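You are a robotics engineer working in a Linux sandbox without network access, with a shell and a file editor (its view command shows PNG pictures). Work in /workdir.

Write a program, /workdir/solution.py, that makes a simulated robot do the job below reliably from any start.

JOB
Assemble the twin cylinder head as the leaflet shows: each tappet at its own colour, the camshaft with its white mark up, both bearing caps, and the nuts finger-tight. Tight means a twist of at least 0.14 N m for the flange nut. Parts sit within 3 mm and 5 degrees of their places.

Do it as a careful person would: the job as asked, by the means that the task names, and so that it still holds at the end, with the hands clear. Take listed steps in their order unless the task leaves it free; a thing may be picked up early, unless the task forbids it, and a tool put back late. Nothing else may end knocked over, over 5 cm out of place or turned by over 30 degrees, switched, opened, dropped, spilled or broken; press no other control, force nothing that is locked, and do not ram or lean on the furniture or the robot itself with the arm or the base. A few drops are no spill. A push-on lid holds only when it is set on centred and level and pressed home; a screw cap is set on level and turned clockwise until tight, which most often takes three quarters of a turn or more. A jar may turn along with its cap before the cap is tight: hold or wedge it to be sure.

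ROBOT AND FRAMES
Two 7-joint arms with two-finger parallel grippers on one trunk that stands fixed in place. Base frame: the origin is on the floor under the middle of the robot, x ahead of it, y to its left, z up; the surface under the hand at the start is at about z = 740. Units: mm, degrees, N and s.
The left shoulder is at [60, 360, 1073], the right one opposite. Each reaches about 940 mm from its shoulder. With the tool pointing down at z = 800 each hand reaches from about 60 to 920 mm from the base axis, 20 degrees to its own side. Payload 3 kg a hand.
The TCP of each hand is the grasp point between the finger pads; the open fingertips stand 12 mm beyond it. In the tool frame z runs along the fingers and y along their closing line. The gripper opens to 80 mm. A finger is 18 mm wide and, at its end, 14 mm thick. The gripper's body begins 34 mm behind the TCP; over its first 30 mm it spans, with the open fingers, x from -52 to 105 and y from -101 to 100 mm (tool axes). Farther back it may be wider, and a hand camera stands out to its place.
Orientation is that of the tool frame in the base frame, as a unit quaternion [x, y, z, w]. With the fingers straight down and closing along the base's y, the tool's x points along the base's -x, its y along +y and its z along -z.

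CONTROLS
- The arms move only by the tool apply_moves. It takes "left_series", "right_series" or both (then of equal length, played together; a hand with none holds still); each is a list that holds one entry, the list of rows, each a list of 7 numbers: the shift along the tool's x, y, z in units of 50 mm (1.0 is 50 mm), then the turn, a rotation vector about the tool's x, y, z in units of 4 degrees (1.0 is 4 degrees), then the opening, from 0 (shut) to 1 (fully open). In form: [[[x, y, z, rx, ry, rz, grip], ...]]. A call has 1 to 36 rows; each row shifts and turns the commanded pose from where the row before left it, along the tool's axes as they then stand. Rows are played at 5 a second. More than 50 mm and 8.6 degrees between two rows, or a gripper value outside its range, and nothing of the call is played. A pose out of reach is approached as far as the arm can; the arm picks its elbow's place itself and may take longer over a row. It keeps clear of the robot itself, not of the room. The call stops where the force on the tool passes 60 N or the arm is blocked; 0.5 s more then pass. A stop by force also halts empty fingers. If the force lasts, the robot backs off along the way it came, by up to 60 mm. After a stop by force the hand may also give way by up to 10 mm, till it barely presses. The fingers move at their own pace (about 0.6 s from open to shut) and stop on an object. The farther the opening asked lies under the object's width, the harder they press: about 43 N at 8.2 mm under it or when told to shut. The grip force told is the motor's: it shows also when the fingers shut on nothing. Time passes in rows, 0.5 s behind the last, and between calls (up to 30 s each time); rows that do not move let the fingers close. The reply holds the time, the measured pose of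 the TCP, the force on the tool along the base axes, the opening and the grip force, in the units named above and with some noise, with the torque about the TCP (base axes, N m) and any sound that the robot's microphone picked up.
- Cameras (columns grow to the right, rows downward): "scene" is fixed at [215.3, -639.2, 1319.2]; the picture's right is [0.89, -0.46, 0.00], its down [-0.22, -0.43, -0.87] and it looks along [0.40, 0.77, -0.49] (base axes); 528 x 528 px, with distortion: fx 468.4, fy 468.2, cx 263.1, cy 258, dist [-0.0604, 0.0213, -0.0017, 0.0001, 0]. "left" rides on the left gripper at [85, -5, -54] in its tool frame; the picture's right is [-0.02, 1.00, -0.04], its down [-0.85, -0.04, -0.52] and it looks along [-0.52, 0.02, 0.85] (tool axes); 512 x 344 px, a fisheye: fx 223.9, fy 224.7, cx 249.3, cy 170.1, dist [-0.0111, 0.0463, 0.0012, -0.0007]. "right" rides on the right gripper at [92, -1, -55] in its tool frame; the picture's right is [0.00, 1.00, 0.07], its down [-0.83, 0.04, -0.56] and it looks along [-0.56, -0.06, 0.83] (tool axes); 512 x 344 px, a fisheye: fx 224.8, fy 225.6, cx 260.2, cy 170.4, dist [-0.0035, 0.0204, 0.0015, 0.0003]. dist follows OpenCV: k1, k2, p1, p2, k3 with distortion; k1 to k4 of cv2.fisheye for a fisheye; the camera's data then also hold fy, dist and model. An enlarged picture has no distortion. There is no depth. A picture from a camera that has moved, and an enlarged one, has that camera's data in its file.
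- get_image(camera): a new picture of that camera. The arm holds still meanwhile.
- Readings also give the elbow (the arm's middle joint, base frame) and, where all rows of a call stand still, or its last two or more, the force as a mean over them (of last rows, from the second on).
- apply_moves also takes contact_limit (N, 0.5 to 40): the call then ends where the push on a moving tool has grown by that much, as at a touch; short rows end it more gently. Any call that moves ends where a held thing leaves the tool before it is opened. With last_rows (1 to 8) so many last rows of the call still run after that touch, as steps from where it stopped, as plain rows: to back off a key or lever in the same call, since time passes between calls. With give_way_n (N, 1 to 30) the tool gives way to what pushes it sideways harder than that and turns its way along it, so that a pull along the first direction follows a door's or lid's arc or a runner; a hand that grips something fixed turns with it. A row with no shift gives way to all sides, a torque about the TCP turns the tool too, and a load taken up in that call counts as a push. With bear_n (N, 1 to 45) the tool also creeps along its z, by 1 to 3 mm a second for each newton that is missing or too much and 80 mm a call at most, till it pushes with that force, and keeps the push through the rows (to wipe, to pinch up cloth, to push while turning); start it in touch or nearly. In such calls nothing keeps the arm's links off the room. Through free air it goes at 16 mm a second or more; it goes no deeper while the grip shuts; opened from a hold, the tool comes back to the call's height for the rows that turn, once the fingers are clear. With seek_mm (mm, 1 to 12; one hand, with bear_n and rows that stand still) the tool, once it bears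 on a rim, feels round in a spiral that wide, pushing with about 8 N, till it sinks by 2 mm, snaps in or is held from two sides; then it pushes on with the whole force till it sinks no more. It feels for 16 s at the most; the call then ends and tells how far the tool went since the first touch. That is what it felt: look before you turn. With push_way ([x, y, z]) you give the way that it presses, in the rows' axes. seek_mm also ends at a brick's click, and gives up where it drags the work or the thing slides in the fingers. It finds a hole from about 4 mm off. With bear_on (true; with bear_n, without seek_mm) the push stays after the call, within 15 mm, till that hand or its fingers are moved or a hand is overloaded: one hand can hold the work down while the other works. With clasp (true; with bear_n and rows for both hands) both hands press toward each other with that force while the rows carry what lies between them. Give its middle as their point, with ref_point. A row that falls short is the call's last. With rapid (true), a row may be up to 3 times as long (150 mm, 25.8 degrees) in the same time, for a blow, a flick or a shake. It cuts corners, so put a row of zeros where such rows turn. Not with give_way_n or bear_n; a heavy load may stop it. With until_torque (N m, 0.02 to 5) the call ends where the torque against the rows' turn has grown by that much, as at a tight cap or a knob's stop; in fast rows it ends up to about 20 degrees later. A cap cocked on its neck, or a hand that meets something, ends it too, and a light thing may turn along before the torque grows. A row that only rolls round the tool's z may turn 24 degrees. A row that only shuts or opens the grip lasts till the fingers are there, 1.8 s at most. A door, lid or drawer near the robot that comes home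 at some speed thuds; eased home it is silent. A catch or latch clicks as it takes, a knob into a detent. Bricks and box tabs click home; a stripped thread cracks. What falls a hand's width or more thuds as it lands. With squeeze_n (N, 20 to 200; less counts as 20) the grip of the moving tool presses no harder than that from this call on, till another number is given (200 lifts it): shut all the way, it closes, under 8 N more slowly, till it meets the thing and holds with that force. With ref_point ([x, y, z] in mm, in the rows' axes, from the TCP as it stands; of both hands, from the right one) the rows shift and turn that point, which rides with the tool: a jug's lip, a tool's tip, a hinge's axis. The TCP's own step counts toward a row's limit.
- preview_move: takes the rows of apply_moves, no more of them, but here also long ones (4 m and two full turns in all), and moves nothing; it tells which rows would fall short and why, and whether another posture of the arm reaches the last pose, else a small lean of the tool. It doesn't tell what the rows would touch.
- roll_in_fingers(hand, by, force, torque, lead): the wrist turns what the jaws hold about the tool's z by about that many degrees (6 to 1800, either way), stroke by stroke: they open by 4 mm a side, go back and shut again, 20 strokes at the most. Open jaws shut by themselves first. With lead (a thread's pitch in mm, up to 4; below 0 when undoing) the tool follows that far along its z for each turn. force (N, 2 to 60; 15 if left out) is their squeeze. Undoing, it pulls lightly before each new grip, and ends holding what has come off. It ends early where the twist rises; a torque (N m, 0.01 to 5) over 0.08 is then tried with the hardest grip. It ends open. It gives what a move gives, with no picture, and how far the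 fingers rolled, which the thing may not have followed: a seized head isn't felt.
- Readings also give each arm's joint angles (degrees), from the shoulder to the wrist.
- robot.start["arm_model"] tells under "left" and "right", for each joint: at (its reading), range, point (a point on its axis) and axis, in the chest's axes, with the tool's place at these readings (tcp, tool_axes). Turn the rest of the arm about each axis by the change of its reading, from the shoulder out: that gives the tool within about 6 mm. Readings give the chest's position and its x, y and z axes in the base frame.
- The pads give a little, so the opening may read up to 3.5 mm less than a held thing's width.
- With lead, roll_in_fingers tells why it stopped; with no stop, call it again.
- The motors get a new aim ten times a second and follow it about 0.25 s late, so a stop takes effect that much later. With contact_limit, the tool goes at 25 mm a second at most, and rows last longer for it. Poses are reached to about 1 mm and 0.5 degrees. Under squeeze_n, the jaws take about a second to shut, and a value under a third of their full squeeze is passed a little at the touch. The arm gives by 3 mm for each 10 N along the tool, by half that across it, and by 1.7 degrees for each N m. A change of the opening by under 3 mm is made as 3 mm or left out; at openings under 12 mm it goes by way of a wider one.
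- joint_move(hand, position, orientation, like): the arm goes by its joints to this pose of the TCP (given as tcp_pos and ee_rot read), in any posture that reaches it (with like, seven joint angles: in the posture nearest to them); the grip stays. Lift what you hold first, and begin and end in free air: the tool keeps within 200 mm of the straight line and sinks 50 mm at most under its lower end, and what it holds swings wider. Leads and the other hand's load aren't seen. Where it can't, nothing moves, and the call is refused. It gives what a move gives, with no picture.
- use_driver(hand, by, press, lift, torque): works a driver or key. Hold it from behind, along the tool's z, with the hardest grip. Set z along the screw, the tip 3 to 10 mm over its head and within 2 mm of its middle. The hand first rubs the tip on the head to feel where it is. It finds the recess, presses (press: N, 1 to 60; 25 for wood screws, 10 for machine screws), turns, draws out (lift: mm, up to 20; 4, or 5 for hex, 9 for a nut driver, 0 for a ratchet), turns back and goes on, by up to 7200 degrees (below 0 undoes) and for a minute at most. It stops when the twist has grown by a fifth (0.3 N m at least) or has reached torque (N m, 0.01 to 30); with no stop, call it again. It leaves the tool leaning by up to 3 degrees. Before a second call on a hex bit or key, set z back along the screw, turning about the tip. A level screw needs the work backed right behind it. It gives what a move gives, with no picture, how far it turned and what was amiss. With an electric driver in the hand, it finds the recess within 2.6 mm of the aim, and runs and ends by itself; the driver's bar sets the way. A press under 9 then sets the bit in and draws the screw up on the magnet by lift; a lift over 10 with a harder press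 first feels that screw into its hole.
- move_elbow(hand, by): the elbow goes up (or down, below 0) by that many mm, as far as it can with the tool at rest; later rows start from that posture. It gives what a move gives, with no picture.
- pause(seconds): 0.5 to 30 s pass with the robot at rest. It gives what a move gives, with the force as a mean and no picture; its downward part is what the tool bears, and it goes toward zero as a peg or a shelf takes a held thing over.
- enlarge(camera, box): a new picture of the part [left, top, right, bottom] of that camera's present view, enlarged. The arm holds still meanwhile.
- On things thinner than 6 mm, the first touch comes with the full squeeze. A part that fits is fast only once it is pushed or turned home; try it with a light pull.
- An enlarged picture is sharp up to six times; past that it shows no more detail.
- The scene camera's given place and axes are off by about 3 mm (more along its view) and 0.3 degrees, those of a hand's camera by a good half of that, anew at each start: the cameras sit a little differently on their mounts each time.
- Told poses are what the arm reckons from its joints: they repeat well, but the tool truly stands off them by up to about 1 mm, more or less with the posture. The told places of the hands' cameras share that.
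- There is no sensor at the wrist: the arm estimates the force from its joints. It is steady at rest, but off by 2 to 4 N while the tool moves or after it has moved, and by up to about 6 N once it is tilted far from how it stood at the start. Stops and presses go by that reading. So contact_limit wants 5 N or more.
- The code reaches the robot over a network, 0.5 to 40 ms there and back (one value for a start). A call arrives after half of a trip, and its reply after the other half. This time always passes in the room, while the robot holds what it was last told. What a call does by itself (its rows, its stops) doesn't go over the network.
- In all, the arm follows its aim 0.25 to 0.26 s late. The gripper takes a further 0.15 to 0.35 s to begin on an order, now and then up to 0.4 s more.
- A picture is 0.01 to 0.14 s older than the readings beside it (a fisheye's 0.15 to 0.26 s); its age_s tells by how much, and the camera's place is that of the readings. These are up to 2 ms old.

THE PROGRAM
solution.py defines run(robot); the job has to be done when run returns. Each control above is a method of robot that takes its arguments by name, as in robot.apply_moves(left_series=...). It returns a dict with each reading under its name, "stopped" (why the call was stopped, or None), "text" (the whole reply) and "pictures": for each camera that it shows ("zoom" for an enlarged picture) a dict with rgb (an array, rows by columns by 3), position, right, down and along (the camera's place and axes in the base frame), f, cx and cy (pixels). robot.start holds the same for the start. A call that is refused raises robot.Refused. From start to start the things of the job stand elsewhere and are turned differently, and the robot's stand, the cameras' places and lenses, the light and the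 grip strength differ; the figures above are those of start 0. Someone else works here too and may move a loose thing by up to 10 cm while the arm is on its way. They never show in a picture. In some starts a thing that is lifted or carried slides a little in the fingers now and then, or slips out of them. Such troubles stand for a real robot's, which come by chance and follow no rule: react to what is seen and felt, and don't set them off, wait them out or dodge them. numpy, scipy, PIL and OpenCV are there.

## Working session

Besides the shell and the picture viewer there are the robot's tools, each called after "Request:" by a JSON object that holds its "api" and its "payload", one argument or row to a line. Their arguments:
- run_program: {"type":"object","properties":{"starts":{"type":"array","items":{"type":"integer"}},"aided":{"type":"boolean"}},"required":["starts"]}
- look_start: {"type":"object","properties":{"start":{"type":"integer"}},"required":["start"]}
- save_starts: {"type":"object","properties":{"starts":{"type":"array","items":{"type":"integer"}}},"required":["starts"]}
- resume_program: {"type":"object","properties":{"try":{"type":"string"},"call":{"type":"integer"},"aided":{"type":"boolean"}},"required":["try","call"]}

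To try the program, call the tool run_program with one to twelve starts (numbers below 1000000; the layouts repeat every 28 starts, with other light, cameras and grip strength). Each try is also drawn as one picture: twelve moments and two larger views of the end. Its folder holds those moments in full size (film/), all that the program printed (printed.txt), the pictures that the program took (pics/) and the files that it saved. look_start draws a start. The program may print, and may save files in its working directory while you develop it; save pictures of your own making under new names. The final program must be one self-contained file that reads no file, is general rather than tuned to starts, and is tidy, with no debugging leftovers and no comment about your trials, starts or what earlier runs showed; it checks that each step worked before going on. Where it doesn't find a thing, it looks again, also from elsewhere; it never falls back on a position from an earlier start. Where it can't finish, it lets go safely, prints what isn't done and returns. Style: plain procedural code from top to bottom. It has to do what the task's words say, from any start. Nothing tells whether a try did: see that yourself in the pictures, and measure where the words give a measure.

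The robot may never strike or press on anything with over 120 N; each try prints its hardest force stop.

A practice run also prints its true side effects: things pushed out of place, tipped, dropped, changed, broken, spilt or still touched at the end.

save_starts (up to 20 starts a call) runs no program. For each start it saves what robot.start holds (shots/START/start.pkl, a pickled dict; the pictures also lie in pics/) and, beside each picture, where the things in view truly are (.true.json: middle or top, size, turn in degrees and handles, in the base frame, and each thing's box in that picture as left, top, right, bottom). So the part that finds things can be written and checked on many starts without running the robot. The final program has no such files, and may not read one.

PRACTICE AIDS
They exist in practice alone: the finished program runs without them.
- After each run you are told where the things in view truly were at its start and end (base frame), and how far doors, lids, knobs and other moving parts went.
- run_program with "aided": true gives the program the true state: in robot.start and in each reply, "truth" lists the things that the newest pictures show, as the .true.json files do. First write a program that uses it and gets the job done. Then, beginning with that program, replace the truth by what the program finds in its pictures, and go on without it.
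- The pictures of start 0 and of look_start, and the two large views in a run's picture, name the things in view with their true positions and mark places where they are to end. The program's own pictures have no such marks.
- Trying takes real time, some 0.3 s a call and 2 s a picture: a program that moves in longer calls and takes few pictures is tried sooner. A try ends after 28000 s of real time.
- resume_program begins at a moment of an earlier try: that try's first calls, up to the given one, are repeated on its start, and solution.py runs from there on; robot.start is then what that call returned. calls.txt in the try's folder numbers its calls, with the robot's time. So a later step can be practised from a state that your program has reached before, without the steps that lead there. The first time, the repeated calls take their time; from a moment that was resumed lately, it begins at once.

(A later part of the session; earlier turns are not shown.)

```bash
cd /workdir && cat src/a_geometry.py src/b_models.py src/c_vision.py
```

```text
"""Assemble the twin cylinder head: tappets, camshaft, bearing caps, nuts.

Things are found by laying the edges of small solid models over the pictures of
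the hand cameras. Lengths are in mm, angles in degrees, poses are 4 x 4 matrices.
"""
import itertools
from types import SimpleNamespace

import cv2
import numpy as np
from scipy import ndimage
from scipy.spatial import ConvexHull
from scipy.spatial.transform import Rotation

# ---------------------------------------------------------------- geometry

UP = np.array([0.0, 0.0, 1.0])


def unit(v):
    return v / (np.linalg.norm(v, axis=-1, keepdims=True) + 1e-12)


def wrap(angle, period=360):
    return (angle + period / 2) % period - period / 2


def frame(position=(0, 0, 0), yaw=0, pitch=0, roll=0):
    pose = np.eye(4)
    pose[:3, :3] = Rotation.from_euler("ZYX", [yaw, pitch, roll], degrees=True).as_matrix()
    pose[:3, 3] = position
    return pose


def apply(pose, points):
    return np.asarray(points, float) @ pose[:3, :3].T + pose[:3, 3]


def inverse(pose):
    return np.linalg.inv(pose)


def shifted(pose, by):
    pose = pose.copy()
    pose[:3, 3] += by
    return pose


def heading(pose):
    return np.degrees(np.arctan2(pose[1, 0], pose[0, 0]))


def angle_between(a, b):
    return np.degrees(np.arccos(np.clip(unit(a) @ unit(b), -1, 1)))


def turn_between(a, b):
    return np.degrees(np.arccos(np.clip((np.sum(a[:3, :3] * b[:3, :3]) - 1) / 2, -1, 1)))


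def distance(a, b):
    return np.linalg.norm(a[:3, 3] - b[:3, 3])


def magnified(pose, factor, centre):
    return frame(centre) @ np.diag([factor, factor, factor, 1]) @ frame(-centre) @ pose


def blend(start, goal, part):
    turn = Rotation.from_matrix(start[:3, :3].T @ goal[:3, :3]).as_rotvec()
    pose = shifted(start, part * (goal - start)[:3, 3])
    pose[:3, :3] = start[:3, :3] @ Rotation.from_rotvec(part * turn).as_matrix()
    return pose


def tool_frame(position, yaw=0, pitch=0, roll=0):
    """A hand with its fingers down; pitch leans it about the closing line, camera up."""
    return frame(position, yaw, 0, roll) @ frame(pitch=pitch + 180)


# ---------------------------------------------------------------- models
# Sizes are nominal; the scale of the whole set is measured on the head.
# The head's frame lies on the table: x runs along the bores, y away from the colour patches.

COLOURS = ("red", "yellow", "green", "blue")
BORE_X = (-60, -20, 20, 60)
SADDLE_X, STUD_Y = 95, 28
PLATE_Z, FLOOR_Z, RIM_Z, BORE_Z, SADDLE_Z, STUD_Z = 6, 77, 89.1, 92, 116.7, 150.4
TAPPET_HEIGHT, CAP_HEIGHT, NUT_HEIGHT, REST_Z = 26, 18, 14, 32


def ring(radius, z, x=0, y=0, count=32, phase=0):
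    a = np.radians(phase + np.arange(count) * 360 / count)
    return np.c_[x + radius * np.cos(a), y + radius * np.sin(a), np.full(count, z)]


def lathe(profile, x=0, y=0, count=32):
    return np.vstack([ring(radius, z, x, y, count) for radius, z in profile])


def block(xs, ys, zs):
    return np.array(list(itertools.product(xs, ys, zs)), float)


def lattice(xs, ys, zs, step):
    axes = [np.linspace(low, high, 1 + int(np.ceil(abs(high - low) / step))) for low, high in (xs, ys, zs)]
    return np.stack(np.meshgrid(*axes, indexing="ij"), -1)


def line_samples(a, b, step, normals, crisp, darker=(0, 0, 0), sunk=0):
    """Rows of: point, tangent, two face normals, way to the darker side, crisp, sunk."""
    a, b = np.array(a, float), np.array(b, float)
    count = max(1, round(np.linalg.norm(b - a) / step))
    return [np.r_[a + (b - a) * (i + 0.5) / count, unit(b - a), normals[0], normals[1],
                  darker, crisp, sunk] for i in range(count)]


def marking(corners, normal, step, dark=0, sunk=0, closed=True):
    """An outline on a face; dark is 1 if its inside is darker and -1 if it is lighter."""
    corners = np.array(corners, float)
    rows = []
    for a, b in zip(corners, np.roll(corners, -1, 0)[:None if closed else -1]):
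        inward = corners.mean(0) - (a + b) / 2
        rows += line_samples(a, b, step, (normal, normal), 1, dark * unit(inward), sunk)
    return rows


def build(clouds, step, markings=(), plain=()):
    """A model of convex solids; the plain ones only hide things and give no edges."""
    rows, solids = list(markings), []
    for index, cloud in enumerate(list(clouds) + list(plain)):
        hull = ConvexHull(cloud)
        solids.append({"planes": np.unique(hull.equations.round(4), axis=0),
                       "corners": cloud[hull.vertices]})
        if index >= len(clouds):
            continue
        for face, others in enumerate(hull.neighbors):
            for k, other in enumerate(others):
                normals = hull.equations[[face, other], :3]
                a, b = cloud[np.delete(hull.simplices[face], k)]
                bend = normals[0] @ normals[1]
                if face < other and bend < 0.9995:
                    rows += line_samples(a, b, step, normals, bend < 0.85)
    return {"solids": solids, "edges": np.array(rows),
            "corners": np.vstack([solid["corners"] for solid in solids])}


def scaled(model, scale):
    edges = model["edges"].copy()
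    edges[:, :3] *= scale
    solids = [{"planes": solid["planes"] * [1, 1, 1, scale], "corners": solid["corners"] * scale}
              for solid in model["solids"]]
    return {"solids": solids, "edges": edges, "corners": model["corners"] * scale}


def tappet_model():
    top = TAPPET_HEIGHT / 2
    body = lathe([(13.9, -top), (14.95, 1.05 - top), (14.95, top - 0.7), (14.3, top)])
    return build([body], 3, marking(ring(12.8, top + 0.1), UP, 3))


def nut_model():
    top = NUT_HEIGHT / 2
    hexagon = np.vstack([lathe([(7.5, 2 - top), (7.5, top - 1.3)], count=6), ring(6.2, top, count=24)])
    flange = lathe([(8.75, -top), (8.75, 1.4 - top), (8.2, 2 - top)], count=24)
    holes = (marking(ring(4.35, top - 0.65, count=24), UP, 2, 1, 0.65)
             + marking(ring(4.35, 0.65 - top, count=24), -UP, 2, 1, 0.65))
    return build([hexagon, flange], 2, holes)


def cap_model():
    top = CAP_HEIGHT / 2
    profile = [(10, -top), (10, top - 1.4), (8.6, top)]
    bosses = [lathe(profile, y=y, count=24) for y in (-STUD_Y, STUD_Y)]
    marks = [edge for edge in build(bosses, 3)["edges"] if abs(edge[1]) > STUD_Y]
    for y, side in itertools.product((-STUD_Y, STUD_Y), (-1, 1)):
        marks += marking(ring(4.4, side * (top - 1.5), y=y, count=20), side * UP, 3, 1, 1.5)
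    a = np.radians(np.arange(0, 181, 15))
    for side in (-1, 1):
        across = np.array([side, 0.0, 0.0])
        arch = np.c_[np.full(len(a), side * 10), 12.3 * np.cos(a), 12.3 * np.sin(a) - top]
        marks += marking(arch, across, 3, closed=False)
        marks += line_samples((side * 10, -STUD_Y, top), (side * 10, STUD_Y, top), 3, (across, UP), 1)
        marks += line_samples((-10, side * 12.3, -top), (10, side * 12.3, -top), 3, (-UP, -UP), 1)
        for end in (-1, 1):
            marks += line_samples((side * 10, end * 12.3, -top), (side * 10, end * STUD_Y, -top),
                                  3, (across, -UP), 1)
    return build([], 3, marks, bosses + [block((-10, 10), (-STUD_Y, STUD_Y), (-top, top))])


def camshaft_model():
    """x runs along the shaft, away from the disc; the white mark is up."""
    profiles = [[(10.4, -130), (10.4, 110.5), (9, 112)],
                [(19, -140), (20.8, -138), (20.8, -132), (19, -130)]]
    profiles += [[(11.9, x - 9.5), (11.9, x + 9.5)] for x in (-SADDLE_X, SADDLE_X)]
    profiles += [[(13.7, x - 3.2), (15.2, x - 1.7), (15.2, x + 1.7), (13.7, x + 3.2)]
                 for x in (-SADDLE_X - 14.5, -SADDLE_X + 14.5)]
    clouds = [lathe(profile, count=24)[:, [2, 0, 1]] for profile in profiles]
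    lobe = np.vstack([lathe([(radius, -6.15), (radius, 6.15)], y=lift, count=24)
                      for radius, lift in ((13.4, 0), (11.2, 8.8))])[:, [2, 0, 1]]
    clouds += [apply(frame((x, 0, 0), roll=roll), lobe) for x, roll in zip(BORE_X, (77, -31, 31, -77))]
    mark = [(-140, -3.2, 20.9), (-129.6, -3.2, 20.9), (-129.6, 3.2, 20.9), (-140, 3.2, 20.9)]
    return build(clouds, 4, marking(mark, UP, 1.5, -1))


def rest_model():
    """The camshaft's wooden rest."""
    clouds = [block((-110, 110), (-22, 22), (0, 6))]
    for x, side in itertools.product((-SADDLE_X, SADDLE_X), (-1, 1)):
        section = [(0, 6), (22, 6), (22, 30.7), (15.7, 30.7), (0, 15)]
        clouds.append(np.array([(x + dx, side * y, z) for dx in (-8, 8) for y, z in section], float))
    return build(clouds, 5)


def head_model():
    plate = block((-150, 150), (-85, 85), (0, PLATE_Z))
    marks, clouds = marking(plate[[1, 3, 7, 5]], UP, 12), []
    plain = [plate, block((-115, 115), (-62, 62), (PLATE_Z, FLOOR_Z)), block((-70, 70), (-68, 68), (28, 68))]
    plain += [block((x - 4, x + 4), (-82, 82), (44, 52)) for x in (-63, -17, 17, 63)]
    for side in (-1, 1):
        plain += [block((-115, 115), (side * 55, side * 62), (FLOOR_Z, RIM_Z)),
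                  block((side * 109, side * 115), (-62, 62), (FLOOR_Z, RIM_Z))]
        plain += [lathe([(6, PLATE_Z), (6, PLATE_Z + 5)], side * 140, y, 6) for y in (-75, 75)]
    for x in BORE_X:
        plain.append(lathe([(20, FLOOR_Z), (20, BORE_Z)], x, count=16))
        marks += marking(ring(20, BORE_Z, x), UP, 5, -1) + marking(ring(15.15, BORE_Z - 1.4, x), UP, 5, 1, 1.4)
        marks += marking([(x - 11, -61, RIM_Z), (x - 11, -54.5, RIM_Z), (x + 11, -54.5, RIM_Z),
                          (x + 11, -61, RIM_Z)], UP, 2.5, closed=False)
    for x, y in itertools.product((-78, 0, 78), (-43, 43)):
        marks += marking(ring(4.2, FLOOR_Z + 0.8, x, y, 20), UP, 3, 1)
    for x, side in itertools.product((-SADDLE_X, SADDLE_X), (-1, 1)):
        clouds += [block((x - 10.1, x + 10.1), (side * 12.1, side * 38), (FLOOR_Z, SADDLE_Z)),
                   lathe([(3.8, SADDLE_Z), (3.8, STUD_Z - 1.5), (2.9, STUD_Z)], x, side * STUD_Y, 16)]
        plain.append(block((x - 10, x + 10), (0, side * 13), (FLOOR_Z, SADDLE_Z - 12)))
    return build(clouds, 4, marks, plain)


def leaflet_model(margin=0):
    """A wedge that holds the leaflet and its stand, from the middle of its foot."""
    section = [(1 - margin, 0), (154, 265 + margin), (160 + margin, 265 + margin), (195 + margin, 0)]
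    wedge = np.array([(side * (210 + margin), y, z) for side in (-1, 1) for y, z in section], float)
    sheet = [(-210, 0, 1), (210, 0, 1), (210, 148.5, 258), (-210, 148.5, 258)]
    return build([], 8, marking(sheet, (0, -0.87, 0.5), 8, -1), [wedge])


def finger_model(gap):
    """Both fingers and the palm in the tool's frame, with the edges of the black pads."""
    front, back = np.array([1.0, 0, 0]), np.array([0, 0, -1.0])
    marks, plain = [], [block((-24, 24), (-101, 101), (-100, -34))]
    for side in (-1, 1):
        y = side * (gap / 2 + np.array([0, 8.2, 9.5, 15, 18, 26]))
        plain += [block((-9, 9), y[[0, 3]], (-5, 12)),
                  np.vstack([block((-9, 9), y[[1, 3]], (-5,)), block((-10, 10), y[[4, 5]], (-21,))]),
                  block((-10, 10), y[[3, 5]], (-34, -21))]
        marks += line_samples((9, y[2], -4), (9, y[2], 8), 0.7, (front, front), 1, (0, -side, 0))
        marks += line_samples((8, y[1], -5), (-7, y[1], -5), 1.5, (back, back), 1, (0, -side, 0), 0.3)
        marks += line_samples((9, y[0] + side, -5), (9, y[1] - side, -5), 0.4, (front, front), 1, back)
    return build([], 1, marks, plain)


def shell(xs, ys, zs, step):
    """Points on the faces of a box."""
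    points = lattice(xs, ys, zs, step)
    inner = np.zeros(points.shape[:3], bool)
    inner[1:-1, 1:-1, 1:-1] = True
    return points[~inner]


def hand_points(camera, gap):
    """Points all over the fingers, palm, wrist and camera, in the tool's frame."""
    finger = np.vstack([shell((-9, 9), (1, 15), (-5, 12), 4), shell((-10, 10), (13, 21), (-13, -13), 4),
                        shell((-10, 10), (15, 26), (-30, -21), 5)]) + (0, gap / 2, 0)
    return np.vstack([finger, finger * (1, -1, 1),
                      shell((-22, 22), (-102, 102), (-40, -34), 6),
                      shell((-26, 26), (-102, 102), (-62, -50), 12),
                      shell((-32, 32), (-104, 104), (-100, -75), 13),
                      shell((-54, -32), (-22, 22), (-84, -39), 7),
                      shell((-17, 25), (-18, 18), (-36, 9), 7) + camera,
                      shell((35, 75), (-15, 15), (-135, -85), 15),
                      lathe([(46, -105), (50, -130), (65, -155), (70, -200), (70, -260)], count=24)])


# ---------------------------------------------------------------- pictures and edges


def make_view(picture):
    view = {key: picture[key] for key in ("rgb", "f", "cx", "cy")}
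    view["fy"] = picture.get("fy", picture["f"])
    view["fisheye"] = picture["dist"] if picture.get("model") == "fisheye" else None
    view["pose"] = np.eye(4)
    view["pose"][:3] = np.transpose([picture[key] for key in ("right", "down", "along", "position")])
    rgb = np.asarray(picture["rgb"], np.float32)
    view["log"] = np.log(rgb + 0.25 * float(np.median(rgb)) + 6)
    view["screens"] = []
    return view


def project(view, points):
    p = (np.asarray(points, float) - view["pose"][:3, 3]) @ view["pose"][:3, :3]
    if view["fisheye"] is None:
        factor = 1 / np.maximum(p[..., 2], 1.0)
    else:
        radius = np.hypot(p[..., 0], p[..., 1]) + 1e-9
        theta = np.arctan2(radius, p[..., 2])
        factor = theta * np.polyval(np.r_[view["fisheye"][::-1], 1], np.minimum(theta, 1.6) ** 2) / radius
    return np.stack([view["cx"] + view["f"] * factor * p[..., 0],
                     view["cy"] + view["fy"] * factor * p[..., 1]], -1)


def on_level(view, pixels, z):
    """Where the rays through pixels of an enlarged picture meet a level plane."""
    flat = (np.asarray(pixels, float) - (view["cx"], view["cy"])) / (view["f"], view["fy"])
    rays = np.concatenate([flat, np.ones_like(flat[..., :1])], -1) @ view["pose"][:3, :3].T
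    eye = view["pose"][:3, 3]
    return eye + rays * (z - eye[2]) / np.minimum(rays[..., 2:], -1e-3)


def in_picture(view, points, border=2):
    pixels = project(view, points)
    size = np.array(view["rgb"].shape[1::-1])
    return ((pixels >= border) & (pixels <= size - 1 - border)).all(-1)


def sample(view, points, image=None):
    """The picture's log colours at points of the room."""
    pixels = project(view, points).astype(np.float32)
    grid = pixels.reshape(pixels.shape[0], -1, 2)
    values = cv2.remap(view["log"] if image is None else image, grid, None, cv2.INTER_LINEAR,
                       borderMode=cv2.BORDER_REPLICATE)
    return values.reshape(pixels.shape[:-1] + (-1,))


def pixel_size(view, point):
    """How many mm a pixel spans at this point."""
    across = unit(np.cross(point - view["pose"][:3, 3], view["pose"][:3, 1]))
    return 1 / np.linalg.norm(project(view, point + across) - project(view, point))


def hidden(model, points, eye, margin=0.0):
    """Which points the model hides from the eye, all in the model's frame."""
    result = np.zeros(len(points), bool)
    rays = unit(eye - points)
    for solid in model["solids"]:
        normals, offsets = solid["planes"][:, :3], solid["planes"][:, 3]
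        rate = rays @ normals.T + 1e-9
        cross = -(points @ normals.T + offsets - margin) / rate
        enter = np.where(rate < 0, cross, 0).max(1)
        leave = np.where(rate > 0, cross, 1e9).min(1)
        result |= (np.maximum(enter, 0) < leave) & (enter < np.linalg.norm(eye - points, axis=1))
    return result


def in_sight(view, points):
    """Which points are in the picture and not behind the fingers or a known thing."""
    seen = in_picture(view, points)
    for model, pose in view["screens"]:
        back = inverse(pose)
        seen[seen] = ~hidden(model, apply(back, points[seen]), apply(back, view["pose"][:3, 3]))
    return seen


def visible_edges(model, pose, view, screened=True):
    """Points on the edges that the view shows, their tangents, normals and polarity."""
    eye = view["pose"][:3, 3]
    local_eye = apply(inverse(pose), eye)
    rows = model["edges"]
    sight = unit(local_eye - rows[:, :3])
    first, second = (np.sum(rows[:, k:k + 3] * sight, 1) for k in (6, 9))
    outline = (first > 0) != (second > 0)
    rows = rows[outline | ((rows[:, 15] > 0) & (np.minimum(first, second) > 0.12))]
    lifted = rows[:, :3] + unit(rows[:, 6:9] + rows[:, 9:12]) * (0.15 + rows[:, 16:17])
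    keep = ~hidden(model, lifted, local_eye)
    if screened:
        keep[keep] = in_sight(view, apply(pose, lifted[keep]))
    rows = rows[keep]
    points, tangents = apply(pose, rows[:, :3]), unit(rows[:, 3:6] @ pose[:3, :3].T)
    sight = unit(eye - points)
    normals = np.cross(tangents, sight)
    keep = np.linalg.norm(normals, axis=1) > 0.3
    normals = unit(normals)
    polarity = -np.sign(np.sum(rows[:, 12:15] @ pose[:3, :3].T * normals, 1).round(2))
    return points[keep], np.cross(sight, normals)[keep], normals[keep], polarity[keep]


def edge_peaks(model, pose, view, reach):
    """For each model edge point, the picture's edges across it: offsets and strengths."""
    points, tangents, normals, polarity = visible_edges(model, pose, view)
    if len(points) < 3:
        return None
    pixel = pixel_size(view, points.mean(0))
    step = max(0.8 * pixel, reach / 24)
    half = int(np.ceil(reach / step)) + 3
    across = np.arange(-half, half + 1) * step
    along = np.arange(-2, 3) * step
    patch = sample(view, points[:, None, None] + across[:, None, None] * normals[:, None, None]
                   + along[:, None] * tangents[:, None, None])
    rise = ndimage.gaussian_filter1d(patch.mean(2), 1.2, 1, order=1, mode="nearest")
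    slope = np.tensordot(patch, np.arange(-2, 3) / 10, (2, 0))
    askew = np.mean(ndimage.gaussian_filter1d(slope, 1.2, 1) ** 2, 2)
    size = np.sqrt(np.mean(rise ** 2, 2))
    strength = size ** 2 / (size ** 2 + 5 * askew + 0.018 ** 2) * (1 - 0.25 * np.exp(-size / 0.08))
    strength *= rise.mean(2) * polarity[:, None] >= 0
    before, here, after = size[:, :-2], size[:, 1:-1], size[:, 2:]
    strength = strength[:, 1:-1] * ((here > before) & (here >= after))
    offset = across[1:-1] + step * np.clip(
        0.5 * (after - before) / np.maximum(2 * here - before - after, 1e-6), -1, 1)
    best = np.argsort(-strength, 1)[:, :5]
    return (points, normals, np.take_along_axis(offset, best, 1), np.take_along_axis(strength, best, 1),
            np.full(len(points), max(0.2, 0.7 * pixel)))


def fit(model, pose, views, slack, reaches=(3, 1.5), axes=np.eye(3), pivot=None):
    """Move the model onto the views' edges; gives the pose and how well it lies, 0 to 1.

    slack tells how far the pose may be off: three shifts and three turns along the
    given axes, and the relative scale.
    """
    slack = np.r_[slack[:3], np.radians(slack[3:6]), slack[6] if len(slack) > 6 else 0]
    total, score = np.zeros(7), 0.0
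    for reach in reaches:
        found = [peaks for peaks in (edge_peaks(model, pose, view, reach) for view in views) if peaks]
        if not found:
            return pose, 0.0
        points, normals, offsets, strengths, floor = (np.concatenate(column) for column in zip(*found))
        centre = pose[:3, 3] if pivot is None else pivot
        arm = points - centre
        jacobian = np.c_[normals @ axes, np.cross(arm, normals) @ axes, np.sum(arm * normals, 1)] * slack
        change, index = np.zeros(7), np.arange(len(points))
        for width in reach * np.array([0.7, 0.5, 0.35, 0.25, 0.17, 0.12]):
            width = np.maximum(width, floor)
            miss = offsets - (jacobian @ change)[:, None]
            likely = strengths * np.exp(-0.5 * (miss / width[:, None]) ** 2)
            best = likely.argmax(1)
            weighted = jacobian.T * (0.2 * likely[index, best] / width ** 2)
            change = np.linalg.solve(weighted @ jacobian + np.eye(7), weighted @ offsets[index, best] - total)
        miss = offsets - (jacobian @ change)[:, None]
        likely = strengths * np.exp(-0.5 * (miss / (1.5 * floor[:, None])) ** 2)
        score = likely.max(1).sum() / (len(points) + 5)
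        total += change
        change = change * slack
        motion = np.eye(4)
        motion[:3, :3] = Rotation.from_rotvec(axes @ change[3:6]).as_matrix() * (1 + change[6])
        motion[:3, 3] = centre + axes @ change[:3] - motion[:3, :3] @ centre
        pose = motion @ pose
    return pose, score


def scan(model, poses, view, cell, radius, ignored=None):
    """Slide the model from each pose over a level, in steps of a cell; gives (match, pose), best first."""
    if not poses:
        return []
    factor = min(1.0, pixel_size(view, poses[0][:3, 3]) / cell)
    image = cv2.resize(view["log"], None, fx=factor, fy=factor, interpolation=cv2.INTER_AREA)
    rise = (ndimage.gaussian_filter(image, (0.8, 0.8, 0), (0, 1, 0))
            + 1j * ndimage.gaussian_filter(image, (0.8, 0.8, 0), (1, 0, 0)))
    field = np.mean(rise ** 2, 2) / (np.mean(abs(rise) ** 2, 2) + 0.04 ** 2)
    if ignored is not None:
        field *= 1 - cv2.resize(ignored.astype(np.float32), field.shape[::-1], interpolation=cv2.INTER_AREA)
    reach = int(np.ceil(radius / cell))
    field = np.pad(np.dstack([field.real, field.imag]), ((reach + 1,) * 2, (reach + 1,) * 2, (0, 0)))
    results = []
    for pose in poses:
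        points, tangents, _, _ = visible_edges(model, pose, view, screened=False)
        seen = in_picture(view, points)
        if seen.sum() < 10:
            continue
        pixels = project(view, points[seen])
        runs = unit(project(view, points[seen] + tangents[seen]) - pixels) @ [1, 1j]
        cells = np.round((pixels + 0.5) * factor - 0.5).astype(int)
        low, size = cells.min(0), np.ptp(cells, axis=0) + 1
        template = np.zeros((size[1], size[0], 2), np.float32)
        np.add.at(template, tuple((cells - low).T[::-1]), -np.c_[(runs ** 2).real, (runs ** 2).imag])
        window = field[low[1] + 1:, low[0] + 1:][:size[1] + 2 * reach, :size[0] + 2 * reach]
        _, match, _, at = cv2.minMaxLoc(cv2.matchTemplate(window.astype(np.float32), template, cv2.TM_CCORR))
        middle = points[seen].mean(0)
        moved = on_level(view, project(view, middle) + (np.array(at) - reach) / factor, middle[2])
        results.append((match / (seen.sum() + 0.3 * (~seen).sum() + 5), shifted(pose, moved - middle)))
    return sorted(results, key=lambda result: -result[0])
```

```bash
cd /workdir && cat src/d_finding.py src/e_motion.py
```

```text
# ---------------------------------------------------------------- finding things in pictures

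HUES = {"red": 0, "yellow": 50, "green": 135, "blue": 220}


def colour_match(rgb, colour):
    """How well pixels show one of the four marking colours, from 0 to 1."""
    pixels = np.asarray(rgb, np.float32)
    hue, saturation, value = cv2.cvtColor(pixels.reshape(-1, 1, 3), cv2.COLOR_RGB2HSV)[:, 0].T
    width = 22 if colour in ("red", "yellow") else 40
    match = (np.exp(-(wrap(hue - HUES[colour]) / width) ** 4) * np.clip((saturation - 0.15) / 0.25, 0, 1)
             * np.clip(value * saturation / 20, 0, 1))
    return match.reshape(pixels.shape[:-1])


def colour_at(view, points):
    """The marking colour that shows best at these points, and how well."""
    rgb = sample(view, points, view["rgb"])
    matches = [colour_match(rgb, colour).mean() for colour in COLOURS]
    return COLOURS[np.argmax(matches)], max(matches)


def patch_points(x):
    return block(x + np.arange(-6, 7, 3), (-59, -57), (RIM_Z,))


def head_guesses(view, table):
    """Poses of the head that would explain a row of the four colours, the likeliest first."""
    maps = {colour: cv2.GaussianBlur(colour_match(view["rgb"], colour), (0, 0), 2.5) for colour in COLOURS}
    spots = []
    for colour in ("green", "blue"):
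        _, _, stats, centres = cv2.connectedComponentsWithStats((maps[colour] > 0.2).astype(np.uint8))
        spots.append(on_level(view, centres[(stats[:, 4] > 25) & (stats[:, 4] < 3000)], table + RIM_Z))
    patches = np.array([(x, -61, RIM_Z - 4) for x in BORE_X])
    guesses = []
    for green, blue in itertools.product(*spots):
        for order in itertools.permutations(COLOURS):
            along = (blue - green) / (BORE_X[order.index("blue")] - BORE_X[order.index("green")])
            scale = np.linalg.norm(along)
            if not 0.8 < scale < 1.2:
                continue
            pose = frame(yaw=np.degrees(np.arctan2(along[1], along[0]))) @ np.diag([scale] * 3 + [1])
            pose[:3, 3] = green - apply(pose, patches[order.index("green")])
            match = min(sample(view, apply(pose, [patch]), maps[colour]).item()
                        for patch, colour in zip(patches, order))
            if match > 0.15:
                guesses.append((match, pose))
    return [pose for _, pose in sorted(guesses, key=lambda guess: -guess[0])[:8]]


def find_head(model, view, table):
    """The head's pose, scale included, in one view, and how well it fits."""
    poses = [pose @ frame((0, -61, 0), yaw) @ np.diag([scale, scale, scale, 1]) @ frame((0, 61, 0))
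             for pose in head_guesses(view, table) for yaw in (-4, 0, 4) for scale in (0.96, 1.04)]
    fits = [fit(model, pose, [view], (5, 5, 0, 0, 0, 4, 0.05), (10, 6, 4, 3))
            for _, pose in scan(model, poses, view, 3, 15)[:3]]
    return max(fits, key=lambda result: result[1], default=(None, 0.0))


def resting(model, pose, level):
    """The pose lowered or raised until the model touches the level."""
    return shifted(pose, UP * (level - apply(pose, model["corners"])[:, 2].min()))


def ways_to_lie(kind):
    """For each face that a small part can lie on, its turns about the vertical."""
    faces = {"tappet": [(0, 15), (90, 360), (180, 15)],
             "nut": [(0, 60), (100.4, 360), (180, 60)],
             "cap": [(0, 180), (90, 180), (180, 180), (270, 180)]}[kind]
    spin = frame(yaw=30 if kind == "nut" else 0)
    return [[frame(yaw=yaw, pitch=pitch) @ spin for yaw in np.arange(0, span, 6 if kind == "cap" else 15)]
            for pitch, span in faces]


def silhouette(view, things, grow=0):
    """The pixels that these models cover."""
    mask = np.zeros(view["rgb"].shape[:2], np.uint8)
    for model, pose in things:
        for solid in model["solids"]:
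            pixels = np.clip(project(view, apply(pose, solid["corners"])), -2e4, 2e4)
            cv2.fillConvexPoly(mask, cv2.convexHull(pixels.round().astype(np.int32)), 1)
    return cv2.dilate(mask, disc(grow)) > 0


def disc(radius):
    return cv2.getStructuringElement(cv2.MORPH_ELLIPSE, (2 * round(radius) + 1,) * 2)


def tappet_colour(model, pose, view):
    """The colour on whichever end of a tappet faces the camera, and whether that is its top."""
    facing = unit(view["pose"][:3, 3] - pose[:3, 3]) @ pose[:3, 2]
    points = apply(pose, lathe([(radius, np.sign(facing) * model["corners"][:, 2].max()) for radius in (5, 10)]))
    points = points[in_sight(view, points)]
    if abs(facing) < 0.2 or len(points) < 8:
        return None, None
    colour, match = colour_at(view, points)
    return (colour if match > 0.6 else None), facing > 0


def looks_right(kind, model, pose, view):
    """Whether the colours agree: a brass nut, a grey cap, a tappet coloured on its top alone."""
    if kind == "tappet":
        colour, top = tappet_colour(model, pose, view)
        return top is None or top == (colour is not None)
    rgb = view["rgb"][silhouette(view, [(model, pose)])]
    if len(rgb) < 20:
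        return False
    brass = np.mean(colour_match(rgb, "yellow") * (rgb.min(1) < 0.55 * rgb.max(1)))
    return brass > 0.25 if kind == "nut" else brass < 0.6


def weight_of_match(model, pose, view, score):
    """The length of the edges that a fit explains beyond chance, in mm."""
    points = visible_edges(model, pose, view)[0]
    cells = project(view, points) * pixel_size(view, pose[:3, 3]) // 3
    return 3 * len(np.unique(cells, axis=0)) * (score - 0.2)


def could_lie(model, pose, view):
    """Whether a part at this pose is mostly in sight and not inside a known thing."""
    seen, facing = (len(visible_edges(model, pose, view, screened)[0]) for screened in (True, False))
    inside = np.vstack([share * model["edges"][:, :3] for share in (0.3, 1)])
    return seen > 0.55 * facing and clearance(apply(pose, inside), view["screens"]) > -3


def identify(models, view, spot, radius):
    """The small part that lies on the level of a spot and near it: its kind and pose, or None."""
    matches = []
    known = silhouette(view, view["screens"], 3)
    for kind, model in models.items():
        for turns in ways_to_lie(kind):
            poses = [resting(model, shifted(turn, spot), spot[2]) for turn in turns]
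            for _, pose in scan(model, poses, view, 1.2 if kind == "cap" else 0.8, radius, 0.7 * known)[:2]:
                pose, score = fit(model, pose, [view], (2, 2, 1, 1, 1, 6), (2.5, 1.5, 1))
                if score > 0.4 and could_lie(model, pose, view) and looks_right(kind, model, pose, view):
                    matches.append((weight_of_match(model, pose, view, score), kind, pose))
    return max(matches, key=lambda match: match[0])[1:] if matches else None


def refit(part, pose, views, slack, axes=np.eye(3)):
    """A part's pose near the expected one, or None if it does not show there."""
    starts = [pose]
    for k, side in itertools.product(np.nonzero(np.array(slack) >= 2)[0], (-1.5, 1.5)):
        change = np.eye(6)[k] * side * slack[k]
        starts.append(shifted(pose, axes @ change[:3]))
        starts[-1][:3, :3] = Rotation.from_rotvec(axes @ change[3:], degrees=True).as_matrix() @ pose[:3, :3]
    best, found = 0.3 if part.kind == "camshaft" else 0.38, None
    for start, spin in itertools.product(starts, (0, -20, 20) if part.kind == "nut" else (0,)):
        fitted, score = fit(part.model, start @ frame(yaw=spin), views, slack, (4, 2, 1, 1), axes)
        if score > best:
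            best, found = score + 0.02, fitted
    return found


def find_long_thing(model, view, spot, radius):
    """The pose of the camshaft or its rest, lying level near a spot, and how well it fits."""
    poses = [frame(spot, yaw) for yaw in range(0, 360, 3)]
    fits = [fit(model, pose, [view], (5, 5, 1, 0, 0, 3), (6, 3, 2))
            for _, pose in scan(model, poses, view, 2, radius, 0.7 * silhouette(view, view["screens"], 2))[:8]]
    return max(fits, key=lambda result: result[1], default=(None, 0.0))


def find_mark(model, pose, view):
    """The roll from this pose of the camshaft at which its white mark shows, or None."""
    scale = model["corners"][:, 0].min() / -140
    rim = apply(pose, scale * np.array([ring(21.3, x, count=360, phase=90)[:, [2, 0, 1]] for x in (-137, -135, -133)]))
    light = sample(view, rim).min(2).mean(0)
    inside, left, right = (np.roll(ndimage.uniform_filter1d(light, size, mode="wrap"), by)
                           for size, by in ((13, 0), (3, 13), (3, -13)))
    facing = np.sum(unit(rim[1] - rim[1].mean(0)) * unit(view["pose"][:3, 3] - rim[1]), 1) > 0.4
    contrast = (inside - np.maximum(left, right)) * facing * in_sight(view, rim[1])
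    return wrap(contrast.argmax()) if contrast.max() > 0.42 else None


def fit_camshaft(model, pose, view):
    """The camshaft's pose from a rough one that may be rolled or the wrong way round, and its score."""
    starts = []
    for turn in (np.eye(4), frame((-28, 0, 0), 180), frame(yaw=180)):
        poses = [pose @ turn @ frame(yaw=yaw, pitch=pitch, roll=roll)
                 for yaw in (-1.5, 1.5) for pitch in (-5, 0, 5) for roll in range(0, 360, 20)]
        starts += [start for _, start in scan(model, poses, view, 1.5, 25)[:4]]
    for _ in range(3):
        fits = [fit(model, start, [view], (3, 3, 6, 12, 4, 2), (5, 3, 2, 1.5), start[:3, :3]) for start in starts]
        pose, score = max(fits, key=lambda result: result[1], default=(pose, 0.0))
        mark = find_mark(model, pose, view)
        starts = [pose @ frame(roll=roll) for roll in (range(0, 360, 20) if mark is None else [mark])]
    return pose, score


# ---------------------------------------------------------------- the table top

CELL = 5
GRID = lattice((100, 1300), (-1100, 1100), (0, 0), CELL)[:, :, 0]


def on_grid(view, mask, table):
    """A picture's mask carried over to the cells of the table."""
    cells = GRID + table * UP
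    return in_picture(view, cells) & (sample(view, cells, mask.astype(np.float32))[..., 0] > 0.5)


def bare_pixels(view, known):
    """The pixels that show nothing but table top, grown from points known to do so."""
    pixels = project(view, known[in_picture(view, known)]).round().astype(int)
    covered = silhouette(view, view["screens"], 1)
    seeds = tuple(pixels[~covered[pixels[:, 1], pixels[:, 0]]].T[::-1])
    if len(seeds[0]) < 20:
        return np.zeros_like(covered)
    tint = unit(cv2.GaussianBlur(view["rgb"].astype(np.float32), (0, 0), 1.2) + 4)
    table = unit(np.median(tint[seeds], 0))
    alike = np.linalg.norm(tint - table, axis=2) < max(0.06, 0.45 * np.linalg.norm(table - 3 ** -0.5))
    rough = np.linalg.norm([ndimage.gaussian_filter(view["log"], (1.2, 1.2, 0), order)
                            for order in ((1, 0, 0), (0, 1, 0))], axis=(0, 3))
    labels, _ = ndimage.label(ndimage.binary_opening(alike & ~covered & (rough < 0.06)))
    counts = np.bincount(labels[seeds], minlength=labels.max() + 1)
    return (labels > 0) & (counts[labels] > 10)


def odd_pixels(view, bare):
    """How much each pixel on the table differs from its top, where no known thing accounts for it."""
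    top = np.zeros(bare.shape, np.uint8)
    if bare.any():
        cv2.fillConvexPoly(top, cv2.convexHull(cv2.findNonZero(bare.astype(np.uint8))), 1)
    weight = cv2.GaussianBlur(bare.astype(np.float32), (0, 0), 12)[..., None]
    ground = cv2.GaussianBlur(view["log"] * bare[..., None], (0, 0), 12) / (weight + 1e-6)
    odd = np.minimum(np.linalg.norm(view["log"] - ground, axis=2), 0.8)
    return cv2.GaussianBlur(odd * ((top > 0) & ~bare & ~silhouette(view, view["screens"], 3)), (0, 0), 3.5)


def large_spots(view, odd, level):
    _, _, stats, centres = cv2.connectedComponentsWithStats((odd > 0.25).astype(np.uint8))
    order = 1 + np.argsort(-stats[1:, 4])
    return on_level(view, centres[order[stats[order, 4] > 1800]], level)


def small_spots(view, odd, level):
    rows, columns = np.nonzero((odd > 0.25) & (odd == ndimage.maximum_filter(odd, 15)))
    order = np.argsort(-odd[rows, columns])
    return on_level(view, np.c_[columns, rows][order], level + 10) - 10 * UP


def find_leaflet(head, light):
    """The middle of the leaflet's foot: a long line behind the head where the white begins."""
    points = lattice((-550, 550), (60, 450), (0, 0), CELL)[:, :, 0]
    best, leaflet = 0.2, None
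    for yaw in range(-40, 41, 2):
        pose = head @ frame(yaw=yaw)
        cells = (apply(pose, points) - GRID[0, 0])[..., :2] / CELL
        white = ndimage.map_coordinates(light * 1.0, np.moveaxis(cells, 2, 0), order=1)
        lines = ndimage.uniform_filter1d(ndimage.uniform_filter1d(white, 85, 0, mode="constant"), 15, 0)
        before = np.cumsum(lines, 1)
        match = (before[:, 6:] - 2.5 * before[:, :-6]) / 6
        i, j = np.unravel_index(match.argmax(), match.shape)
        if match[i, j] > best:
            best, leaflet = match[i, j], pose @ frame(points[i, j])
    return leaflet


# ---------------------------------------------------------------- the arms and their cameras


def read_tool(reading, hand):
    pose = frame(reading[hand + "_tcp_pos"])
    pose[:3, :3] = Rotation.from_quat(reading[hand + "_ee_rot"]).as_matrix()
    return pose


def new_arm(robot, hand):
    """An arm's state: aim is the pose it was last told, tool the one it reached."""
    start, joints = robot.start, robot.start["arm_model"][hand]
    tool, lens = read_tool(start, hand), make_view(start["pictures"][hand])
    shoulder = start["chest position"] + np.array(joints["point"][0]) @ np.array(start["chest axes"])
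    return SimpleNamespace(
        robot=robot, hand=hand, shoulder=shoulder, twist=np.mean(joints["range"][6]), aim=tool, tool=tool,
        opening=80.0, gap=80.0, lens=lens, told_mount=inverse(tool) @ lens["pose"],
        mount=inverse(tool) @ lens["pose"], part=None, held=None,
        parking=tool_frame(shoulder + (270, 160 * np.sign(shoulder[1]), 50)))


def note(arm, reply, resync=False):
    """Take in a reply. The aim is drawn toward the reached place, so the next move makes up the miss."""
    arm.tool, arm.gap = read_tool(reply, arm.hand), reply[arm.hand + "_finger_gap"]
    arrived = not reply["stopped"] and distance(arm.tool, arm.aim) < 9 and turn_between(arm.tool, arm.aim) < 1.5
    arm.aim = shifted(arm.aim, 0.6 * (arm.tool - arm.aim)[:3, 3]) if arrived and not resync else arm.tool
    return arrived


def rows_through(arm, poses):
    rows = []
    for before, after in zip([arm.aim] + poses, poses):
        step = inverse(before) @ after
        turn = Rotation.from_matrix(step[:3, :3]).as_rotvec(degrees=True)
        rows.append(np.r_[step[:3, 3] / 50, turn / 4, arm.opening / 80].tolist())
    return {arm.hand + "_series": [rows]}


def play(arm, poses, **options):
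    """Move through the poses, one a row; tells whether the hand got to the last."""
    for first in range(0, len(poses), 36):
        batch = poses[first:first + 36]
        reply = arm.robot.apply_moves(**rows_through(arm, batch), **options)
        arm.aim = batch[-1]
        if not note(arm, reply):
            return False
    return True


def eased(length, turn, step):
    """Fractions of a move, one a row, so that it starts and ends gently."""
    count = max(1, int(np.ceil(1.5 * max(length / step, turn / 8))))
    share = np.arange(1, count + 1) / count
    return share ** 2 * (3 - 2 * share)


def line(start, goal, step):
    return [blend(start, goal, part) for part in eased(distance(start, goal), turn_between(start, goal), step)]


def move(arm, goal, step=20, **options):
    return play(arm, line(arm.aim, goal, step) + [goal], **options)


def move_exactly(arm, goal, step=4, tolerance=0.45):
    """Move with a light touch, and again until the hand stands right; false if it met something."""
    for _ in range(4):
        if not move(arm, goal, step, contact_limit=9):
            return False
        if np.linalg.norm((goal - arm.tool)[:3, 3] * (1, 1, 0.5)) < tolerance:
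            break
    return True


def set_fingers(arm, opening):
    arm.opening = float(np.clip(opening, 0, 80))
    play(arm, [arm.aim] * 3)


def to_polar(arm, pose):
    """Azimuth, radius and height about the shoulder, and the tool's twist, pitch and roll."""
    x, y, _ = pose[:3, 3] - arm.shoulder
    azimuth = np.degrees(np.arctan2(y, x))
    yaw = np.degrees(np.arctan2(-pose[0, 1], pose[1, 1]))
    return np.array([azimuth, np.hypot(x, y), pose[2, 3], arm.twist + wrap(yaw - azimuth - arm.twist),
                     *lean_for(pose[2, :3])])


def from_polar(arm, polar):
    azimuth, radius, z, twist, pitch, roll = polar
    return tool_frame(apply(frame(arm.shoulder * (1, 1, 0), azimuth), (radius, 0, z)), azimuth + twist, pitch, roll)


def lean_for(direction):
    """The pitch and roll at which this direction of the tool points up."""
    x, y, z = direction
    return np.degrees([np.arctan2(x, -z), np.arcsin(np.clip(y, -1, 1))])


def strain(arm, pose):
    """0 where the arm stands at ease, 1 and more where it cannot reach."""
    wrist = pose[:3, 3] - 207 * pose[:3, 2] - arm.shoulder
    outward = unit(wrist * (1, 1, 0))
    twist = np.degrees(np.arctan2(-pose[0, 1], pose[1, 1]) - np.arctan2(wrist[1], wrist[0]))
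    wrist -= 88 * unit(outward - pose[:3, 2] * (outward @ pose[:3, 2]))
    nearest = np.linalg.norm(np.r_[wrist[:2], max(wrist[2], 0)])
    return max(0.0, (np.linalg.norm(wrist) - 630) / 75, (290 - nearest) / 60, (abs(wrap(twist - arm.twist)) - 110) / 42)


def sweep(arm, start, goal, step):
    """A way round the shoulder that keeps the wrist within its range."""
    first, last = to_polar(arm, start), to_polar(arm, goal)
    change = last - first
    length = np.linalg.norm([np.radians(change[0]) * max(first[1], last[1]), change[1], change[2]])
    turn = np.linalg.norm([abs(change[0] + change[3]) + 0.5 * abs(change[4]), change[4], change[5]])
    return [from_polar(arm, first + change * part) for part in eased(length, turn, step)]


def make_way(world, arm):
    for other in world.arms:
        if other is not arm and distance(other.aim, other.parking) > 30:
            travel(world, other, other.parking)


def can_follow(world, arm, stations):
    """Park the other hand and ask whether this one can go to each pose in turn, from above."""
    make_way(world, arm)
    poses = []
    for start, goal in zip([arm.aim] + stations, stations):
        level = max(start[2, 3], goal[2, 3], min(start[2, 3], goal[2, 3]) + 60)
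        way = sweep(arm, at_height(start, level), at_height(goal, level), 45)
        poses += [at_height(start, level)] + way[:-1][len(way) // 8::len(way) // 8 + 1] + [way[-1], goal]
    try:
        reply = arm.robot.preview_move(**rows_through(arm, poses))
    except arm.robot.Refused:
        return False
    return not any("fall short" in key for key in reply)


def at_height(pose, z):
    return shifted(pose, (z - pose[2, 3]) * UP)


def known_things(world, without=None):
    held = [arm.part for arm in world.arms] + [without]
    return world.fixtures + [(part.model, part.pose) for part in world.parts
                             if not any(part is other for other in held)]


def clearance(points, things, limit=25):
    """The least room between the points and the things, up to a limit."""
    for model, pose in things:
        local = apply(inverse(pose), points)
        local = local[within(local, model["corners"], limit)]
        for solid in model["solids"] if len(local) else ():
            near = local[within(local, solid["corners"], max(limit, 0))]
            if len(near):
                limit = min(limit, (near @ solid["planes"][:, :3].T + solid["planes"][:, 3]).max(1).min())
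    return limit


def within(points, corners, margin):
    return ((points > corners.min(0) - margin) & (points < corners.max(0) + margin)).all(1)


def body_of(arm, opening):
    return hand_points(arm.mount[:3, 3], opening)


def travel(world, arm, goal):
    """Go up, over everything and down to the goal; tells whether the hand got there."""
    things = known_things(world)
    body = body_of(arm, max(arm.gap, arm.opening))
    if arm.part:
        body = np.vstack([body, apply(arm.held, arm.part.model["edges"][:, :3])])
    start = arm.aim
    for level in max(start[2, 3], goal[2, 3]) + np.arange(0, 360, 30):
        across = sweep(arm, at_height(start, level), at_height(goal, level), 45)
        if all(clearance(apply(pose, body), things) > 18 for pose in across):
            break
    down = line(at_height(goal, level), goal, 35)
    free = list(itertools.takewhile(lambda pose: clearance(apply(pose, body), things) > 10, down))
    way = line(start, at_height(start, level), 30) + across + free
    return play(arm, way + way[-1:]) and (len(free) == len(down) or move(arm, goal, 8, contact_limit=12))


def picture(world, arm, point, radius, without=None):
    """An enlarged view of the room round a point; what else is known may hide things in it."""
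    ball = point + radius * unit(shell((-1, 1), (-1, 1), (-1, 1), 0.5))
    pixels = project(dict(arm.lens, pose=arm.tool @ arm.mount), ball)
    middle, (height, _, _) = arm.lens["cx"], arm.lens["rgb"].shape
    low = np.clip(pixels.min(0), (middle - 210, 0), (middle + 190, height - 20))
    high = np.clip(pixels.max(0), low + 20, (middle + 210, height))
    reply = arm.robot.enlarge(camera=arm.hand, box=[int(value) for value in (*low, *high)])
    view = make_view(reply["pictures"]["zoom"])
    view["tool"] = view["pose"] @ inverse(arm.told_mount)
    view["pose"] = view["tool"] @ arm.mount
    view["fingers"] = [(finger_model(arm.gap), view["tool"])]
    view["screens"] = view["fingers"] + known_things(world, without)
    if arm.part and arm.part is not without:
        view["screens"].append((arm.part.model, view["tool"] @ arm.held))
    return view


def calibrate_camera(world, arm):
    """Find where the camera truly sits from how it sees the open fingers."""
    for opening in (80, 60, 40):
        set_fingers(arm, opening)
        view = dict(picture(world, arm, arm.tool[:3, 3], opening / 2 + 16), pose=arm.mount, screens=[])
        error, score = fit(finger_model(arm.gap), np.eye(4), [view], (3, 3, 3, 0.05, 0.05, 0.05),
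                           (5, 3, 1.5, 0.8), pivot=arm.mount[:3, 3])
        if score > 0.7:
            arm.mount = inverse(error) @ arm.mount
            return


def go_and_see(world, eye, target, arms=None):
    """Bring a camera as near to the eye point as an arm allows, facing the target; gives that arm."""
    options = []
    for arm, back, yaw, pitch in itertools.product(arms or world.arms, (0, -60, 60, -120, 120, 200, 300, 400),
                                                   range(-180, 180, 20), (0, 12, 24)):
        place = eye - back * unit((eye - arm.shoulder) * (1, 1, 0))
        pose = tool_frame(place, yaw, pitch) @ frame(-arm.mount[:3, 3])
        askew = angle_between(target - place, pose[:3, :3] @ (-0.36, 0, 0.93))
        effort = strain(arm, pose)
        if effort < 0.9:
            switch = distance(arm.aim, arm.parking) < 30
            cost = abs(back) / 20 + (askew / 12) ** 2 + 2 * effort + turn_between(arm.parking, pose) / 50 + switch
            options.append((cost, arm, pose))
    things = known_things(world)
    options = ((arm, pose) for _, arm, pose in sorted(options, key=lambda option: option[0])
               if clearance(apply(pose, body_of(arm, 80)), things) > 20)
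    for arm, pose in itertools.islice(options, 0, 40, 4):
        arm.opening = 80.0
        if can_follow(world, arm, [pose]) and travel(world, arm, pose):
            return arm
    raise RuntimeError("no hand gets to where it could see the work")
```

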